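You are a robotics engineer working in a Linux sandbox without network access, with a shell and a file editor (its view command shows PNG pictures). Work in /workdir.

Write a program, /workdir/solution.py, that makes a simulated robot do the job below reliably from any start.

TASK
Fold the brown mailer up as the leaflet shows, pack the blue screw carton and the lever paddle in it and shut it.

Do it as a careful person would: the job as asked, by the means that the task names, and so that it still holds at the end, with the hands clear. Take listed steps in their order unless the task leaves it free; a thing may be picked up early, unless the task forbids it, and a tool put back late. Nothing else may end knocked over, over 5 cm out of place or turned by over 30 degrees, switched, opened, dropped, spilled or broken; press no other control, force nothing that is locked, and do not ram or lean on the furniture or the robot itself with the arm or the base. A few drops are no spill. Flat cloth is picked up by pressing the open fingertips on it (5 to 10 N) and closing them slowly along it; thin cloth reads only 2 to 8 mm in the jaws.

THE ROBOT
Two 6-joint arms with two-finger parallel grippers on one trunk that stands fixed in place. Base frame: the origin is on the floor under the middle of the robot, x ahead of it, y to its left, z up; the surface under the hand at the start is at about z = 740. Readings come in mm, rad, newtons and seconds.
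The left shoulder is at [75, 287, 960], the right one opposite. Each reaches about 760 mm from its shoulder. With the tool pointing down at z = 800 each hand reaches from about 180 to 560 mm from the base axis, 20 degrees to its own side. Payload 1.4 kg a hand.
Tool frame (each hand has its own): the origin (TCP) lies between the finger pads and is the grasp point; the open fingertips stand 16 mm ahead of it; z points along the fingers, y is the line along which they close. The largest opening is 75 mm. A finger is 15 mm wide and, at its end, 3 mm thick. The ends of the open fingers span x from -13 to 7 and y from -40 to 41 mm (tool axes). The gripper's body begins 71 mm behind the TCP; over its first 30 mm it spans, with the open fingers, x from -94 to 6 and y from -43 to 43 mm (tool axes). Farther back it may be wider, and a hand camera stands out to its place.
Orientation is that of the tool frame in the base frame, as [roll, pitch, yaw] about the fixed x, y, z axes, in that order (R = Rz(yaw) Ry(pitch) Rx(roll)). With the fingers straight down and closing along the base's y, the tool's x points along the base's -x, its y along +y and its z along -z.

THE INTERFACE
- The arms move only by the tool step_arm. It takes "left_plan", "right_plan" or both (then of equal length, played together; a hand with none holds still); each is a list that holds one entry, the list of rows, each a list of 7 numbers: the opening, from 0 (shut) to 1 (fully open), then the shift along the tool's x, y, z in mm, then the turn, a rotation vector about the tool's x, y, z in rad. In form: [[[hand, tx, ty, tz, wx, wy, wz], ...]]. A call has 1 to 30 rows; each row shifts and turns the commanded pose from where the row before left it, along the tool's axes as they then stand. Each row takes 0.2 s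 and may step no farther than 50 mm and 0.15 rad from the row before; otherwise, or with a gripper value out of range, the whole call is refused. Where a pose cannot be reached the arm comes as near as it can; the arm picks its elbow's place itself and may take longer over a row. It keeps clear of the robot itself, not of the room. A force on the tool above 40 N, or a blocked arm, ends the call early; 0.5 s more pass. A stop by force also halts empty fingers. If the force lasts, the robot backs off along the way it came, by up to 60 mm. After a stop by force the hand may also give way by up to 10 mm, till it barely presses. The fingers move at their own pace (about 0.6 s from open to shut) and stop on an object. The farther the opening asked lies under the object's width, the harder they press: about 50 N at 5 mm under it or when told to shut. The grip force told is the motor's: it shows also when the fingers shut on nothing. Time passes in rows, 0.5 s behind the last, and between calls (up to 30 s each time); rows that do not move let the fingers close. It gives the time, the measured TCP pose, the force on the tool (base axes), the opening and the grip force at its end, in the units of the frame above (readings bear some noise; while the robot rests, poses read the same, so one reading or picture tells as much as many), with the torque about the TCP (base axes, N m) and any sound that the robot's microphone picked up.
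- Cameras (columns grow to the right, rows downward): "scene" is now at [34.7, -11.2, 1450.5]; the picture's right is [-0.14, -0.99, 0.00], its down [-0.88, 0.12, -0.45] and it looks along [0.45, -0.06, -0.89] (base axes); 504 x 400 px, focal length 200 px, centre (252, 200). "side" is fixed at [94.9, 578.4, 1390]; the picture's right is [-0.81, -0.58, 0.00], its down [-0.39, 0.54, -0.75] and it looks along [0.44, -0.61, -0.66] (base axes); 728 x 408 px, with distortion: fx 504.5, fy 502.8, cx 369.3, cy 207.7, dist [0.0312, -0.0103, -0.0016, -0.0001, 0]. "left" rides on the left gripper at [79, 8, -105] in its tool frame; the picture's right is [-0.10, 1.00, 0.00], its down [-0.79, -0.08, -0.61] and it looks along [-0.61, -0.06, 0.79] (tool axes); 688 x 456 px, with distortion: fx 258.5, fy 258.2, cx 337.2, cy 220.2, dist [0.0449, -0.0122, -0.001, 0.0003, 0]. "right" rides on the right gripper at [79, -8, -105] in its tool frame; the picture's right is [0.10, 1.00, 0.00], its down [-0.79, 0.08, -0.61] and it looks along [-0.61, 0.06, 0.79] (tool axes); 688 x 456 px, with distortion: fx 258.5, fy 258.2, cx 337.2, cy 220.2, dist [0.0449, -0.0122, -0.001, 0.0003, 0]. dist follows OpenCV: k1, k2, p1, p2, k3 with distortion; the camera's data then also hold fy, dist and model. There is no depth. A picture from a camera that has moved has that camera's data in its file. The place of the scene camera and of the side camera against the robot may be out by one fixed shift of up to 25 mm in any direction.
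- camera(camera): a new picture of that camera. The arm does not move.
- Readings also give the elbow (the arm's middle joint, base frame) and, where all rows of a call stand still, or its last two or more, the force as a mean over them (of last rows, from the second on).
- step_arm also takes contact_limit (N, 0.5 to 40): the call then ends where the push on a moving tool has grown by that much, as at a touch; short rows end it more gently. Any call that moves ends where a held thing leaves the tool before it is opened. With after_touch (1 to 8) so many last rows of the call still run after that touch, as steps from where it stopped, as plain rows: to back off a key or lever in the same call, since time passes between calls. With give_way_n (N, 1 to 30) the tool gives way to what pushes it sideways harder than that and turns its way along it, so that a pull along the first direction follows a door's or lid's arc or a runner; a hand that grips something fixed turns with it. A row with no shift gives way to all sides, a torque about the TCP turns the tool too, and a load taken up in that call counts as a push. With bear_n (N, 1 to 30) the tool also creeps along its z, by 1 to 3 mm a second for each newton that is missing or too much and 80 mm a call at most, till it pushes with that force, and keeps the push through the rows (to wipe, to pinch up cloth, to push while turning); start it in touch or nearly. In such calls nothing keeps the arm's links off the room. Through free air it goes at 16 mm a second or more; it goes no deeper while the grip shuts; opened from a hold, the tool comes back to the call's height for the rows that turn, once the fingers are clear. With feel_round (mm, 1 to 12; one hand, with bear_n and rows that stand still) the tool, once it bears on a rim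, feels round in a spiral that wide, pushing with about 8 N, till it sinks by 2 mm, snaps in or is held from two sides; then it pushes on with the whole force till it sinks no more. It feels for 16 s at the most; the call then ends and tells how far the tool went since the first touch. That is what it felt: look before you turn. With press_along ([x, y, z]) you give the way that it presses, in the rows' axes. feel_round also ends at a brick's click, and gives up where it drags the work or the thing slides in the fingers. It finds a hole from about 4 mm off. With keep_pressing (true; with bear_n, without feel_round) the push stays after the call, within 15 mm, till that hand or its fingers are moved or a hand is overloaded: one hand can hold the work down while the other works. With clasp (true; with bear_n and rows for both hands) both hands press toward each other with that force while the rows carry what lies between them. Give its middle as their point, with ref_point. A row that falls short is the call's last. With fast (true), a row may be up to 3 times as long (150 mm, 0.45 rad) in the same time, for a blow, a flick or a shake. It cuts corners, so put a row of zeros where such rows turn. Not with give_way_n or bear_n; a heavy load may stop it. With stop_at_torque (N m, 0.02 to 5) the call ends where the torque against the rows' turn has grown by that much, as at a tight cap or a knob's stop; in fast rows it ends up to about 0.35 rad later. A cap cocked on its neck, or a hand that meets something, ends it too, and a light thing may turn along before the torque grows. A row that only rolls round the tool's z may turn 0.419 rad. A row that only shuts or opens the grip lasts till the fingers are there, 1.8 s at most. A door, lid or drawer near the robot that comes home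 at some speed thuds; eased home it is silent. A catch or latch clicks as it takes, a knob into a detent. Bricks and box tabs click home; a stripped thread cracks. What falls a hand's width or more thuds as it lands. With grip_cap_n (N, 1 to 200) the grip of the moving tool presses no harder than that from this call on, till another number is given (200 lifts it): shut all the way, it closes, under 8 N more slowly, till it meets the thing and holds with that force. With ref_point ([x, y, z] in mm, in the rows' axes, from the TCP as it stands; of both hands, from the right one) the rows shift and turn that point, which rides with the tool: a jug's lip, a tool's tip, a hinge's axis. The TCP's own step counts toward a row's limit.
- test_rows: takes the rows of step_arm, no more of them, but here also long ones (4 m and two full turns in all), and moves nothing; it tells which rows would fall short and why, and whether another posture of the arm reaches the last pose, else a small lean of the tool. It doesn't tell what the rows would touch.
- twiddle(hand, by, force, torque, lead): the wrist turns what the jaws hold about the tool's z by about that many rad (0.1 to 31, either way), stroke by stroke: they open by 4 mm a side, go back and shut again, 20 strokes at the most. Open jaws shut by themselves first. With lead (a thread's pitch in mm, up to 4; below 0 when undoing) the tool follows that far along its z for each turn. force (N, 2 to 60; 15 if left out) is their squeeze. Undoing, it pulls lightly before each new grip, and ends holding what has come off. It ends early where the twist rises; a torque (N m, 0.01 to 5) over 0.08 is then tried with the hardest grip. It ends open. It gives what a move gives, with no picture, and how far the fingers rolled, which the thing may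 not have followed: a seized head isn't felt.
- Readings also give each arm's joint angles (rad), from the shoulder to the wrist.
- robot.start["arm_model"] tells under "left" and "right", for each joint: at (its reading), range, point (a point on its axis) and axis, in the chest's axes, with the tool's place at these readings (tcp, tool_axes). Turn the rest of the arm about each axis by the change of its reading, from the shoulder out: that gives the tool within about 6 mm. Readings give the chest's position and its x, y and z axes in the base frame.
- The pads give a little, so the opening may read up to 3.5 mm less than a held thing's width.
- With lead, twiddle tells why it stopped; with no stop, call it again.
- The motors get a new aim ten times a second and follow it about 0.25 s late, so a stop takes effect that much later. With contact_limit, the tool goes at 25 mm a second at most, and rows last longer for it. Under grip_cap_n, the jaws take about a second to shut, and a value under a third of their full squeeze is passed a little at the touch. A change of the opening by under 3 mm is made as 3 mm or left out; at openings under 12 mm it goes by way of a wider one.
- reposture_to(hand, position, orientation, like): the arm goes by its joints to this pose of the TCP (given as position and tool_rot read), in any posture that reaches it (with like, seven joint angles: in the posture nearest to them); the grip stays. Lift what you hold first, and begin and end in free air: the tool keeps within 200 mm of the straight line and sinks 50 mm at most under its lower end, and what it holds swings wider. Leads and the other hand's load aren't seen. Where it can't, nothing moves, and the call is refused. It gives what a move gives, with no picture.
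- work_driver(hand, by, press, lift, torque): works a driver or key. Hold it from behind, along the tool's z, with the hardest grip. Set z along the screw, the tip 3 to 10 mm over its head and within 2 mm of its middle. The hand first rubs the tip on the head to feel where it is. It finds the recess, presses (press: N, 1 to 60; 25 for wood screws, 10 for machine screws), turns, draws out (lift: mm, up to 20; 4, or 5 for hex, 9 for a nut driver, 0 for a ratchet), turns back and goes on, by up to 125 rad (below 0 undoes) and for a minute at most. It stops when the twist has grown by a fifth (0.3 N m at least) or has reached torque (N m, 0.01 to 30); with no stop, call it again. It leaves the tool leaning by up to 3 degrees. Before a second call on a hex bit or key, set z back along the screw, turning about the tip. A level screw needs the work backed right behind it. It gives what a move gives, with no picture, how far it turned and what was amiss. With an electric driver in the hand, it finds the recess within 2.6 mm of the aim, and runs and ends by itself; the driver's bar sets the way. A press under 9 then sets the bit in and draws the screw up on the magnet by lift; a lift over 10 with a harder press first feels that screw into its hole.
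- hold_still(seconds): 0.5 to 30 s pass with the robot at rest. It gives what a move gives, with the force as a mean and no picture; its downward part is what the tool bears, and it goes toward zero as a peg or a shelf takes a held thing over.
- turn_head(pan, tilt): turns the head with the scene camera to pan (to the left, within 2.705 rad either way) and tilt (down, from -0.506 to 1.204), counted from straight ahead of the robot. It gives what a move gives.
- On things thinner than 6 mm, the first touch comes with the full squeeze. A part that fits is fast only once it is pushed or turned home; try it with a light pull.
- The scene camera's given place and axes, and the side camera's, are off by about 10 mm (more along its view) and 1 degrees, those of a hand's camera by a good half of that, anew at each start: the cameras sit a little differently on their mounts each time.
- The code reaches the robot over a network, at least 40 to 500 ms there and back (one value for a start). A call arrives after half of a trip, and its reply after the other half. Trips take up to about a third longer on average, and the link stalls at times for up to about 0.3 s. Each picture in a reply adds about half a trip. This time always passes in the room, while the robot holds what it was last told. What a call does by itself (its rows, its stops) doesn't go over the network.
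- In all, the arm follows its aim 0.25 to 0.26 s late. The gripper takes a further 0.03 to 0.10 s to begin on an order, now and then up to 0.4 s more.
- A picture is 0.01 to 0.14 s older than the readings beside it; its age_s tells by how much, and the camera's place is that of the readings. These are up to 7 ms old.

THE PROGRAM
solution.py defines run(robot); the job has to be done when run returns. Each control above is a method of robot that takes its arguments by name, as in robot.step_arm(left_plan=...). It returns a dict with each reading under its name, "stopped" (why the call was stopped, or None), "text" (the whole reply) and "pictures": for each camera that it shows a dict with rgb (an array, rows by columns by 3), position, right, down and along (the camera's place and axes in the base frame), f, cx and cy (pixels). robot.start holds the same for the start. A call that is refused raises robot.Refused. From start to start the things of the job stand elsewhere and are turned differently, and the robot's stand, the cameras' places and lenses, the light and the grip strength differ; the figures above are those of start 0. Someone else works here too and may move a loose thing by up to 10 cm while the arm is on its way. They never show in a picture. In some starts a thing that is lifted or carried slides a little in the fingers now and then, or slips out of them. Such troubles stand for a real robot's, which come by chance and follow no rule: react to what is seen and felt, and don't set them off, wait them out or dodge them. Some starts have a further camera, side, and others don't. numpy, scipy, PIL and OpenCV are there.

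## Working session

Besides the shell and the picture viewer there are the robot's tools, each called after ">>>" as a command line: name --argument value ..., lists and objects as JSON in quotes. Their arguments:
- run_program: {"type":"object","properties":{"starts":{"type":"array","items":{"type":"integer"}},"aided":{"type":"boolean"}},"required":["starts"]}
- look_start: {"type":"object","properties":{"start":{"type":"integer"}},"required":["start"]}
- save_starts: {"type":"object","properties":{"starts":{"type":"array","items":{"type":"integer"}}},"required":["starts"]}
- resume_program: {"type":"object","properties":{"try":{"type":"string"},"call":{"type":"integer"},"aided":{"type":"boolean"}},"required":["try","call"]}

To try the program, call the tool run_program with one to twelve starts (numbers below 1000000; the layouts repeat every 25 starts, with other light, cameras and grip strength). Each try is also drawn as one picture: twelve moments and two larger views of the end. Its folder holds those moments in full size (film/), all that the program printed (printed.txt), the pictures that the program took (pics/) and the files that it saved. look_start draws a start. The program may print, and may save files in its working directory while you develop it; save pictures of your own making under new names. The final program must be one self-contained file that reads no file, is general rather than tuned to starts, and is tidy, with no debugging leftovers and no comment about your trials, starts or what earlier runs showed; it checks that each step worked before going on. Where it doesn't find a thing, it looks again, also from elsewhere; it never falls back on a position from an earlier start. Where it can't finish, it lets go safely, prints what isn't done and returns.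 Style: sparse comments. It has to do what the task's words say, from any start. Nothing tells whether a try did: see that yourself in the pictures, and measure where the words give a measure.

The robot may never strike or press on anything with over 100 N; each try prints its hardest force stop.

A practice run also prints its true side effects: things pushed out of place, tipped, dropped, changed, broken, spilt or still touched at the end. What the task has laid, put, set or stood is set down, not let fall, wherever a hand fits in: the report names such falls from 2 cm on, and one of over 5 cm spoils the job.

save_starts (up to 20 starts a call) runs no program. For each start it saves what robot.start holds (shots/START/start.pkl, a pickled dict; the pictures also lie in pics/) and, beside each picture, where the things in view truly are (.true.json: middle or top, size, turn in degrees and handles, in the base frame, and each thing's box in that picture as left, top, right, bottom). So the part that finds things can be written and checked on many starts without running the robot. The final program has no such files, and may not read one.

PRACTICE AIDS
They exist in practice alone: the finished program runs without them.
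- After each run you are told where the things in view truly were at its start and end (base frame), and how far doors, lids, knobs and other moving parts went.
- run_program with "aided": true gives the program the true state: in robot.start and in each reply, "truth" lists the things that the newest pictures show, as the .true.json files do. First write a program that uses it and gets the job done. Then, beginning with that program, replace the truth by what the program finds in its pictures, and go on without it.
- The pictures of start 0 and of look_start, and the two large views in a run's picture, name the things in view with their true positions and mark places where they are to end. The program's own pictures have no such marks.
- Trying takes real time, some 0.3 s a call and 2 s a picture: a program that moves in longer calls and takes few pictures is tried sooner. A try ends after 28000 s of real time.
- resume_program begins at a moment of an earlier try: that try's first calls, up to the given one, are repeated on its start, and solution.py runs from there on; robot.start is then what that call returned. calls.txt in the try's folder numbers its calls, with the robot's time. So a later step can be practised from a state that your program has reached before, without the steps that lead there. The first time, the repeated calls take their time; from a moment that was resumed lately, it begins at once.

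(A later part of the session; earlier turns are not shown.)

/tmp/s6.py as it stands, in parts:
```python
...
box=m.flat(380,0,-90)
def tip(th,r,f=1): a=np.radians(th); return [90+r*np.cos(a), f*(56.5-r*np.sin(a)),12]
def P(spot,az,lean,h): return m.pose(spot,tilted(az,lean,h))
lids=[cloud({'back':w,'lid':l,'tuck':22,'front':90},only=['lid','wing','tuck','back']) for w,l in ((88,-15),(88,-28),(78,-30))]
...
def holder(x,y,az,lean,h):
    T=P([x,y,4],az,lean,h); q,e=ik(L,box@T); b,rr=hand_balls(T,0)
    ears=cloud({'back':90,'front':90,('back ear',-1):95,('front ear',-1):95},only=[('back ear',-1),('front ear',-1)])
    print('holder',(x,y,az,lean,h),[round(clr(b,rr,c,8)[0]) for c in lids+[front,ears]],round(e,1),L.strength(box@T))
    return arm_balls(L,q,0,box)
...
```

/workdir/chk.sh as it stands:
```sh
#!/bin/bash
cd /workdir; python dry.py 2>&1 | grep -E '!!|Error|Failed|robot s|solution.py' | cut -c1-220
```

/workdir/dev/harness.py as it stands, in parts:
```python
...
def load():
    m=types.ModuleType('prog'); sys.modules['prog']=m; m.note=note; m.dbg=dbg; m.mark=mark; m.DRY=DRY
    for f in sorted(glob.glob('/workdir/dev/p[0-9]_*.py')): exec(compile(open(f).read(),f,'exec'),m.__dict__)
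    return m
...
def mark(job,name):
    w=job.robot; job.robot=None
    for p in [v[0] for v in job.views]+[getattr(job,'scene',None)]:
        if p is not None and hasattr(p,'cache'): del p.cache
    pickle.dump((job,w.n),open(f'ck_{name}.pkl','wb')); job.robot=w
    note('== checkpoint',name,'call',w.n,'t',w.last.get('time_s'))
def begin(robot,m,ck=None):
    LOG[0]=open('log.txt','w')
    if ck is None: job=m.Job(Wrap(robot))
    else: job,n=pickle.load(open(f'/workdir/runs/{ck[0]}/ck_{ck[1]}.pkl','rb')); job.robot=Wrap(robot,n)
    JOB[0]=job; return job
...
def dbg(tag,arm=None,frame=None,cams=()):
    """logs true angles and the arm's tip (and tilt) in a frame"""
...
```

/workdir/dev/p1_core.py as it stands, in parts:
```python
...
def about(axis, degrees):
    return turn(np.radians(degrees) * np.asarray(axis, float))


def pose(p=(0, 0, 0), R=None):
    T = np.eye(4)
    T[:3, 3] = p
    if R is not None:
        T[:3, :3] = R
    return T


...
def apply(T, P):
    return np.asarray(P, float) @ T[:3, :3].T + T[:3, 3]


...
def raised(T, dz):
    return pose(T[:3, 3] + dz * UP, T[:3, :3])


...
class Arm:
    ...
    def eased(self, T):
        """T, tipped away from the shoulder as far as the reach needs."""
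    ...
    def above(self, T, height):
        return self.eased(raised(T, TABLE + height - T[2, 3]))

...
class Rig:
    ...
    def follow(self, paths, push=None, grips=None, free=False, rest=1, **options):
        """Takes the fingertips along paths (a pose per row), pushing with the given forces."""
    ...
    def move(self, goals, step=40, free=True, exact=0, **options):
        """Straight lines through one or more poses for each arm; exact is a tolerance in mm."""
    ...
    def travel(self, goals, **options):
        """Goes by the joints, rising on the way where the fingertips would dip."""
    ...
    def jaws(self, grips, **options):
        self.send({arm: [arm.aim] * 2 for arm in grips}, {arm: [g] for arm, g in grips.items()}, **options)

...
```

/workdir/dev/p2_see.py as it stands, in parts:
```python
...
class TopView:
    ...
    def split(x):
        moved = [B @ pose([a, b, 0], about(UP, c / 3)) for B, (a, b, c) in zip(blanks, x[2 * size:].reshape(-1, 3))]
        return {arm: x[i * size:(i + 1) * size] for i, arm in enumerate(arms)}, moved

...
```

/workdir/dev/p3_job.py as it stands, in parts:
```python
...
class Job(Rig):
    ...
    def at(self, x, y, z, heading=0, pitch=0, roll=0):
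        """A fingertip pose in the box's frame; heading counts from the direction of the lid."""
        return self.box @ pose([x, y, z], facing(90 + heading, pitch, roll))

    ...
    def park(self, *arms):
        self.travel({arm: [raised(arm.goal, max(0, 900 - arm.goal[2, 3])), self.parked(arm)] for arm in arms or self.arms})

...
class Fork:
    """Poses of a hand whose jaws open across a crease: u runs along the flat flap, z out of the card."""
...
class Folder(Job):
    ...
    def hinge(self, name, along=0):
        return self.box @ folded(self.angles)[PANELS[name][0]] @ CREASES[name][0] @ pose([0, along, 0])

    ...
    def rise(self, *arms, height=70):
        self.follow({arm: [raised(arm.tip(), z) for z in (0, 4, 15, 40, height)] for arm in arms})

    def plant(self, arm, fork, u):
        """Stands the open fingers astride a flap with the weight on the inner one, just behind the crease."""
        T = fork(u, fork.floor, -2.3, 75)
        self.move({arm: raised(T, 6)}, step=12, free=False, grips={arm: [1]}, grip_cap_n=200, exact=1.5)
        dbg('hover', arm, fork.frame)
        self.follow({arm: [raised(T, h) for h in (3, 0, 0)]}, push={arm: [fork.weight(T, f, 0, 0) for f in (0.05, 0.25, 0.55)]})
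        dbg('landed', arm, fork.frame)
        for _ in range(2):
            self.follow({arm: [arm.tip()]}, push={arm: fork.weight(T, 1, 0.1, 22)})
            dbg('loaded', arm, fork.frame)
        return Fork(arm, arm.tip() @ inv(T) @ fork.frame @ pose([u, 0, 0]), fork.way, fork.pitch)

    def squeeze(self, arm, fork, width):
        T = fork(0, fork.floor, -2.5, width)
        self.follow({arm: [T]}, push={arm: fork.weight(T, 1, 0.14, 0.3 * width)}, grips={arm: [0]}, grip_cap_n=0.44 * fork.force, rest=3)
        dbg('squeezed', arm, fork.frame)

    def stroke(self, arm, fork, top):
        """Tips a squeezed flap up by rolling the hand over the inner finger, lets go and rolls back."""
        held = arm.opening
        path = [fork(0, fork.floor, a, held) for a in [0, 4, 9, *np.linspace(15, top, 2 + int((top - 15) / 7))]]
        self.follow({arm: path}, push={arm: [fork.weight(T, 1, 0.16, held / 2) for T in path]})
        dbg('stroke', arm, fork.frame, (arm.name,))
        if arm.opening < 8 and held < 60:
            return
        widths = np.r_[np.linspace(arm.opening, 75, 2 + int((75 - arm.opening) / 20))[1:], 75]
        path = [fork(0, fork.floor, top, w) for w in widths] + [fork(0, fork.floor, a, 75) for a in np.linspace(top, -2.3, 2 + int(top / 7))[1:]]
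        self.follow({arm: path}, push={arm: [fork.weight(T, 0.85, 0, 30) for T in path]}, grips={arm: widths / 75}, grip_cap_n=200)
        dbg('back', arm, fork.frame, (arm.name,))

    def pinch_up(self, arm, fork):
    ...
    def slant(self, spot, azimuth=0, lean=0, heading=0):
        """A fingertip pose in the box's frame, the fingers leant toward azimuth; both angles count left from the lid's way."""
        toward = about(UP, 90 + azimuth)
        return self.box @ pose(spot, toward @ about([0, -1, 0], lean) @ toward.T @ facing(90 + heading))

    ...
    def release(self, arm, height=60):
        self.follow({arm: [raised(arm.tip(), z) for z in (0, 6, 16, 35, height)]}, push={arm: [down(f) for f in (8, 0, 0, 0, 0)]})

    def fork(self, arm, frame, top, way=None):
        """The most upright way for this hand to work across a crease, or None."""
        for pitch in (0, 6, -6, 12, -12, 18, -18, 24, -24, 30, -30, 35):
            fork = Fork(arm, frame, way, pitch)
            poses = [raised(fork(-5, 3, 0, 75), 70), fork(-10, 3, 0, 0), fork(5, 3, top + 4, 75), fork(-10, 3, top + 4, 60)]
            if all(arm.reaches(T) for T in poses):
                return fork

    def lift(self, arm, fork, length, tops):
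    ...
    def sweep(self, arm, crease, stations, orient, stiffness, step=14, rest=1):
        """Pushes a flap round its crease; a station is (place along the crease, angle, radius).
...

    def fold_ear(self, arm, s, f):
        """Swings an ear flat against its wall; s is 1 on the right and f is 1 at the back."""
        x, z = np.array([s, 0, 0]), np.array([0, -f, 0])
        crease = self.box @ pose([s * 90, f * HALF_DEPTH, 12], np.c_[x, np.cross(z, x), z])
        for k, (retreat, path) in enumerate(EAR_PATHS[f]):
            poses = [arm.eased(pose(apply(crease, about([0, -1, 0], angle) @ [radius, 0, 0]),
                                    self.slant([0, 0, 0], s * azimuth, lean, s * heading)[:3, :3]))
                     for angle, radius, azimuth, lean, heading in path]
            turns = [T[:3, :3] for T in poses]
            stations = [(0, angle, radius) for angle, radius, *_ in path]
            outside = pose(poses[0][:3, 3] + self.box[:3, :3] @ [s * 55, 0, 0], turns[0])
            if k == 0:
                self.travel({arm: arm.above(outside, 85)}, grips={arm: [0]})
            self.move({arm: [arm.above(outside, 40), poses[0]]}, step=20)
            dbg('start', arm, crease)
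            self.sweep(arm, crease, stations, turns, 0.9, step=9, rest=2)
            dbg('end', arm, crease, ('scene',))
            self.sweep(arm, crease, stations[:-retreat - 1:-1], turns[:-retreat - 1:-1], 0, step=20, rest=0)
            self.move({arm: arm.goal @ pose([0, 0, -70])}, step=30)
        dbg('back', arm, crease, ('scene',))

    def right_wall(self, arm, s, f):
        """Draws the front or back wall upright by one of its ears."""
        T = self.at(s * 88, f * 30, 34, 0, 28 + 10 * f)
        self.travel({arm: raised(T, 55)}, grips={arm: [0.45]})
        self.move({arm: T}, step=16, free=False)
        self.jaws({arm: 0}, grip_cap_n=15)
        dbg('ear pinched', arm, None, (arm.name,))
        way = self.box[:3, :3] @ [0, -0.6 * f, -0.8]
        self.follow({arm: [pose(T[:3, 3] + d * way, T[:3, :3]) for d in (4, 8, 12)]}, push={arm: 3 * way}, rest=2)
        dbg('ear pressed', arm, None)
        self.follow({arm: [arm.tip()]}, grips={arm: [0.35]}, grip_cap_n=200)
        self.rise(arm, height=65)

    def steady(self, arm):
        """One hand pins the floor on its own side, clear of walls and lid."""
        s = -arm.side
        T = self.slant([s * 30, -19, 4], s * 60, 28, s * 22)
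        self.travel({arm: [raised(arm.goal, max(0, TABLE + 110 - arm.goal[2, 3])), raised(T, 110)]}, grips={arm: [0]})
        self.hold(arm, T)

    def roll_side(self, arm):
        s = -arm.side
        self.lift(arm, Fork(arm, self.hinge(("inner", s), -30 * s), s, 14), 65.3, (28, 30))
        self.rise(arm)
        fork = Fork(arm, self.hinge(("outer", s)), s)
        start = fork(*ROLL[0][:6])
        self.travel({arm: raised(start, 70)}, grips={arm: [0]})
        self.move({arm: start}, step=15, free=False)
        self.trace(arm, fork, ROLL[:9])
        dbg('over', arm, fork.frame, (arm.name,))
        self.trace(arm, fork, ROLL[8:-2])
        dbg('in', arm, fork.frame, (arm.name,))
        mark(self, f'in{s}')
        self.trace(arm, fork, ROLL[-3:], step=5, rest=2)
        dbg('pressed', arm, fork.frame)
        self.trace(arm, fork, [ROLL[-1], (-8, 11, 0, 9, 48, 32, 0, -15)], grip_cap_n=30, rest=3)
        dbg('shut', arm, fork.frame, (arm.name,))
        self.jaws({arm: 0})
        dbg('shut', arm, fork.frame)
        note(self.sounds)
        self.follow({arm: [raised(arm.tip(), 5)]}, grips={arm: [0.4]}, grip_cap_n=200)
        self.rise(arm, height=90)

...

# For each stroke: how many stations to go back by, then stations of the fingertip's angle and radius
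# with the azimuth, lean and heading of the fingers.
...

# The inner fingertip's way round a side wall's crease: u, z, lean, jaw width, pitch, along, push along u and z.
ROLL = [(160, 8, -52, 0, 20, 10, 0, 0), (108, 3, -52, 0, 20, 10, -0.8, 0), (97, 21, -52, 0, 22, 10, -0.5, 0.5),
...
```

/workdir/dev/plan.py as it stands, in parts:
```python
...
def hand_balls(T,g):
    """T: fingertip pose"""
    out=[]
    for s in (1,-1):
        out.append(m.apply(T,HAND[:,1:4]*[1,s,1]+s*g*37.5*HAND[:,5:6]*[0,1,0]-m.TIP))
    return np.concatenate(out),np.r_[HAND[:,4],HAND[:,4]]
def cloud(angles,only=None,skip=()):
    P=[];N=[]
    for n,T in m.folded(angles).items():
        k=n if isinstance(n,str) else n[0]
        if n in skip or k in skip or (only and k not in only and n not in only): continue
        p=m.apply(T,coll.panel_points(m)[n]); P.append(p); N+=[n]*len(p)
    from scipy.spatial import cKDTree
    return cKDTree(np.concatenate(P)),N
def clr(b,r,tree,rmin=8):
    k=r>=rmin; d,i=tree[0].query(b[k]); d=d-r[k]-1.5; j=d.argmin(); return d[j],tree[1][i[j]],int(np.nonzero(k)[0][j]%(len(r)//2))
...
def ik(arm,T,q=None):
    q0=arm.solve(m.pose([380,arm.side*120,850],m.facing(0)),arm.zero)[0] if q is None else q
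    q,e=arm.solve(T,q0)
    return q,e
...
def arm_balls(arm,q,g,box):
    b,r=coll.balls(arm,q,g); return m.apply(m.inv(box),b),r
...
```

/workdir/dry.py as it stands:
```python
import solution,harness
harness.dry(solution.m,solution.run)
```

```bash
cd /workdir
python - <<'E'
s=open('dev/p3_job.py').read()
a=s.index('    def fold_ear(self'); b=s.index('    def steady(self')
s=s[:a]+'''    def fold_ear(self, arm, s, f):
        """Swings an ear flat against its wall; s is 1 on the right and f is 1 at the back."""
        x, z = np.array([s, 0, 0]), np.array([0, -f, 0])
        crease = self.box @ pose([s * 90, f * HALF_DEPTH, CARD / 2], about([1, 0, 0], -f * SAG[f]) @ np.c_[x, np.cross(z, x), z])
        for k, (retreat, path) in enumerate(EAR_PATHS[f]):
            stations = [(s * f * height, angle, radius) for height, angle, radius, *_ in path]
            poses = [arm.eased(pose(apply(crease, about([0, -1, 0], angle) @ [radius, along, 0]),
                                    self.slant([0, 0, 0], s * azimuth, lean, s * heading)[:3, :3]))
                     for (along, angle, radius), (*_, azimuth, lean, heading) in zip(stations, path)]
            turns = [T[:3, :3] for T in poses]
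            outside = pose(poses[0][:3, 3] + self.box[:3, :3] @ [s * 50, 0, 0], turns[0])
            if k == 0:
                self.travel({arm: arm.above(outside, 85)}, grips={arm: [0]})
            self.move({arm: [arm.above(outside, 45), poses[0]]}, step=22, rest=0)
            dbg('start', arm, crease)
            self.sweep(arm, crease, stations, turns, 0.8, step=9, rest=2)
            dbg('end', arm, crease, ('scene',))
            if retreat:
                back = [(along, angle, radius + 6) for along, angle, radius in stations[:-retreat - 1:-1]]
                self.sweep(arm, crease, back, turns[:-retreat - 1:-1], 0, step=20, rest=0)
            self.follow({arm: [arm.tip() @ pose([0, 0, -d]) for d in (12, 35, 65)]}, rest=0)
        dbg('back', arm, crease)

    def right_wall(self, arm, s, f):
        """Draws the front or back wall upright by one of its ears."""
        T = self.at(s * 88, f * 29, 30 + 2 * f, 0, 28 + 10 * f)
        self.travel({arm: raised(T, 60)}, grips={arm: [0.45]})
        self.move({arm: T}, step=18, free=False)
        self.jaws({arm: 0}, grip_cap_n=12)
        dbg('ear pinched', arm, None)
        way = self.box[:3, :3] @ [0, -0.65 * f, -0.75]
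        self.follow({arm: [pose(T[:3, 3] + d * way, T[:3, :3]) for d in np.linspace(0, 10 + SAG[f], 6)[1:]]}, push={arm: 2.5 * way}, rest=2)
        dbg('ear pressed', arm, None)
        self.follow({arm: [arm.tip()]}, grips={arm: [0.35]}, grip_cap_n=200)
        self.rise(arm, height=70)

'''+s[b:]
a=s.index('# For each stroke'); b=s.index("# The inner fingertip's way round")
s=s[:a]+'''# How far the back (1) and front (-1) walls tend to lean outward, in degrees.
SAG = {1: 14, -1: 5}

# For each stroke: how many stations to go back by, then stations of the fingertip's height, angle and radius
# with the azimuth, lean and heading of the fingers.
EAR_PATHS = {
    1: [(0, [(22, -66, 46, 95, 44, -10), (24, -46, 36, 95, 44, -10), (26, -12, 28, 95, 46, -12), (28, 32, 25, 88, 50, -18), (28, 76, 26, 78, 53, -24)]),
        (4, [(28, 6, 56, 88, 50, 88), (28, 22, 33, 88, 50, 88), (28, 60, 26, 85, 50, 85), (26, 90, 26, 75, 50, 80), (22, 118, 26, 60, 50, 75),
             (18, 140, 27, 50, 48, 75), (15, 158, 29, 42, 46, 68)])],
    -1: [(4, [(14, -75, 48, 48, 36, 60), (14, -45, 35, 48, 36, 60), (16, -12, 29, 50, 40, 60), (18, 32, 26, 60, 45, 60), (18, 76, 26, 75, 44, 60),
              (15, 118, 28, 92, 36, 60), (12, 156, 30, 120, 27, 60)])],
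}

'''+s[b:]
s=s.replace('''    def roll_side(self, arm):
        s = -arm.side
        self.lift(arm, Fork(arm, self.hinge(("inner", s), -30 * s), s, 14), 65.3, (28, 30))
        self.rise(arm)
        fork''','''    def lift_side(self, arm):
        s = -arm.side
        self.lift(arm, Fork(arm, self.hinge(("inner", s), -30 * s), s, 14), 65.3, (28, 30))
        self.rise(arm, height=95)

    def roll_side(self, arm):
        s = -arm.side
        fork''')
s=s.replace("self.travel({arm: raised(start, 70)}, grips={arm: [0]})\n        self.move({arm: start}, step=15","self.travel({arm: raised(start, 85)}, grips={arm: [0]})\n        self.move({arm: start}, step=15")
for t in ("        dbg('hover', arm, fork.frame)\n","        dbg('landed', arm, fork.frame)\n","            dbg('loaded', arm, fork.frame)\n","        dbg('squeezed', arm, fork.frame)\n","        dbg('back', arm, fork.frame, (arm.name,))\n"): s=s.replace(t,'')
s=s.replace("dbg('stroke', arm, fork.frame, (arm.name,))","dbg('stroke', arm, fork.frame)")
open('dev/p3_job.py','w').write(s)
E
cat > solution.py <<'E'
import sys; sys.path.insert(0,'/workdir/dev')
from harness import *
m=load(); globals().update({k:v for k,v in m.__dict__.items() if k[0]!='_'})
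@guard
def run(robot):
    j=begin(robot,m,('041_start8','P2')); L,R=j.left,j.right
    j.park(L); j.steady(R); dbg('held',R,None)
    j.fold_ear(L,-1,1); j.fold_ear(L,-1,-1)
    j.release(R,110); j.park(R); j.steady(L); dbg('held',L,None)
    j.fold_ear(R,1,1); j.fold_ear(R,1,-1)
    mark(j,'ears')
    j.lift_side(R); dbg('lifted',R,None,('scene',))
    mark(j,'lifted')
    for f in (-1,1): j.right_wall(R,1,f); dbg('righted',R,None)
    mark(j,'righted')
    j.roll_side(R); dbg('done',R,None,('scene','right'))
E
./chk.sh; cat > /tmp/s9.py <<'E'
exec(open('/tmp/s6.py').read().split('H=holder(-38')[0])
lids.append(cloud({'back':64,'lid':-28,'tuck':22,'front':90},only=['lid','wing','tuck','back']))
H=holder(-33,-24,-60,28,-22)
for f in (1,-1):
  x,z=np.array([1,0,0]),np.array([0,-f,0]); C=m.pose([90,f*56.5,1.5],m.about([1,0,0],-f*m.SAG[f])@np.c_[x,np.cross(z,x),z])
  for _,path in m.EAR_PATHS[f]:
    for h,a,r,az,lean,hd in path:
        p=m.apply(C,m.about([0,-1,0],a)@[r,f*h,0]); T=P(p,az,lean,hd); b,rr=hand_balls(T,0); q,e=ik(R,box@T); A,ra=arm_balls(R,q,0,box)
        print(a,p,[round(clr(b,rr,c,9)[0]) for c in lids+[front]],round((np.linalg.norm(A[:,None]-H[0][None],axis=-1)-ra[:,None]-H[1]).min()),round(e))
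E
python /tmp/s9.py
```

```text
 robot s 161.8
holder (-33, -24, -60, 28, -22) [13, 16, 27, 42, 3, 5] 0.0 19.780770396390142
-66 [108.7 102.6  12.7] [40, 28, 10, 7, 123] 157 0
-46 [115.   87.4  18.5] [29, 20, 11, 14, 118] 154 0
-12 [117.4  68.4  25.3] [21, 17, 20, 16, 113] 148 0
32 [111.2  50.4  31.9] [19, 22, 24, 24, 95] 136 0
76 [96.3 38.8 34.8] [20, 20, 22, 24, 68] 120 0
6 [145.7  57.6  30.1] [-3, 11, 29, 48, 117] 146 0
22 [120.6  51.3  31.7] [-4, 5, 23, 39, 100] 120 0
60 [103.   41.4  34.1] [3, 12, 25, 40, 84] 100 0
90 [90.  37.6 33. ] [14, 17, 27, 38, 68] 83 0
118 [77.8 39.5 28.4] [16, 16, 25, 37, 41] 62 0
140 [69.3 44.  23.2] [14, 14, 23, 34, 24] 42 0
158 [63.1 49.6 18.7] [10, 10, 18, 28, 21] 29 0
-75 [ 102.4 -103.9   11.4] [141, 141, 152, 162, 18] 100 0
-45 [114.7 -82.4  13.3] [121, 121, 132, 144, -7] 103 0
-12 [118.4 -63.9  16.9] [108, 110, 121, 131, -11] 109 0
32 [112.  -44.3  20.6] [86, 91, 103, 113, 5] 109 0
76 [ 96.3 -32.9  21.6] [54, 63, 75, 90, 14] 89 0
118 [ 76.9 -33.2  18.6] [27, 38, 52, 67, 11] 54 0
156 [ 62.6 -45.4  14.5] [12, 20, 35, 50, 7] 22 0
```

```bash
cd /workdir; ls; cat solution.py
```

```text
chk.sh
dev
dry.py
geo.py
last.sh
pics
runs
shots
solution.py
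start0
summ.py
v
import sys; sys.path.insert(0,'/workdir/dev')
from harness import *
m=load(); globals().update({k:v for k,v in m.__dict__.items() if k[0]!='_'})
@guard
def run(robot):
    j=begin(robot,m,('041_start8','P2')); L,R=j.left,j.right
    j.park(L); j.steady(R); dbg('held',R,None)
    j.fold_ear(L,-1,1); j.fold_ear(L,-1,-1)
    j.release(R,110); j.park(R); j.steady(L); dbg('held',L,None)
    j.fold_ear(R,1,1); j.fold_ear(R,1,-1)
    mark(j,'ears')
    j.lift_side(R); dbg('lifted',R,None,('scene',))
    mark(j,'lifted')
    for f in (-1,1): j.right_wall(R,1,f); dbg('righted',R,None)
    mark(j,'righted')
    j.roll_side(R); dbg('done',R,None,('scene','right'))
```

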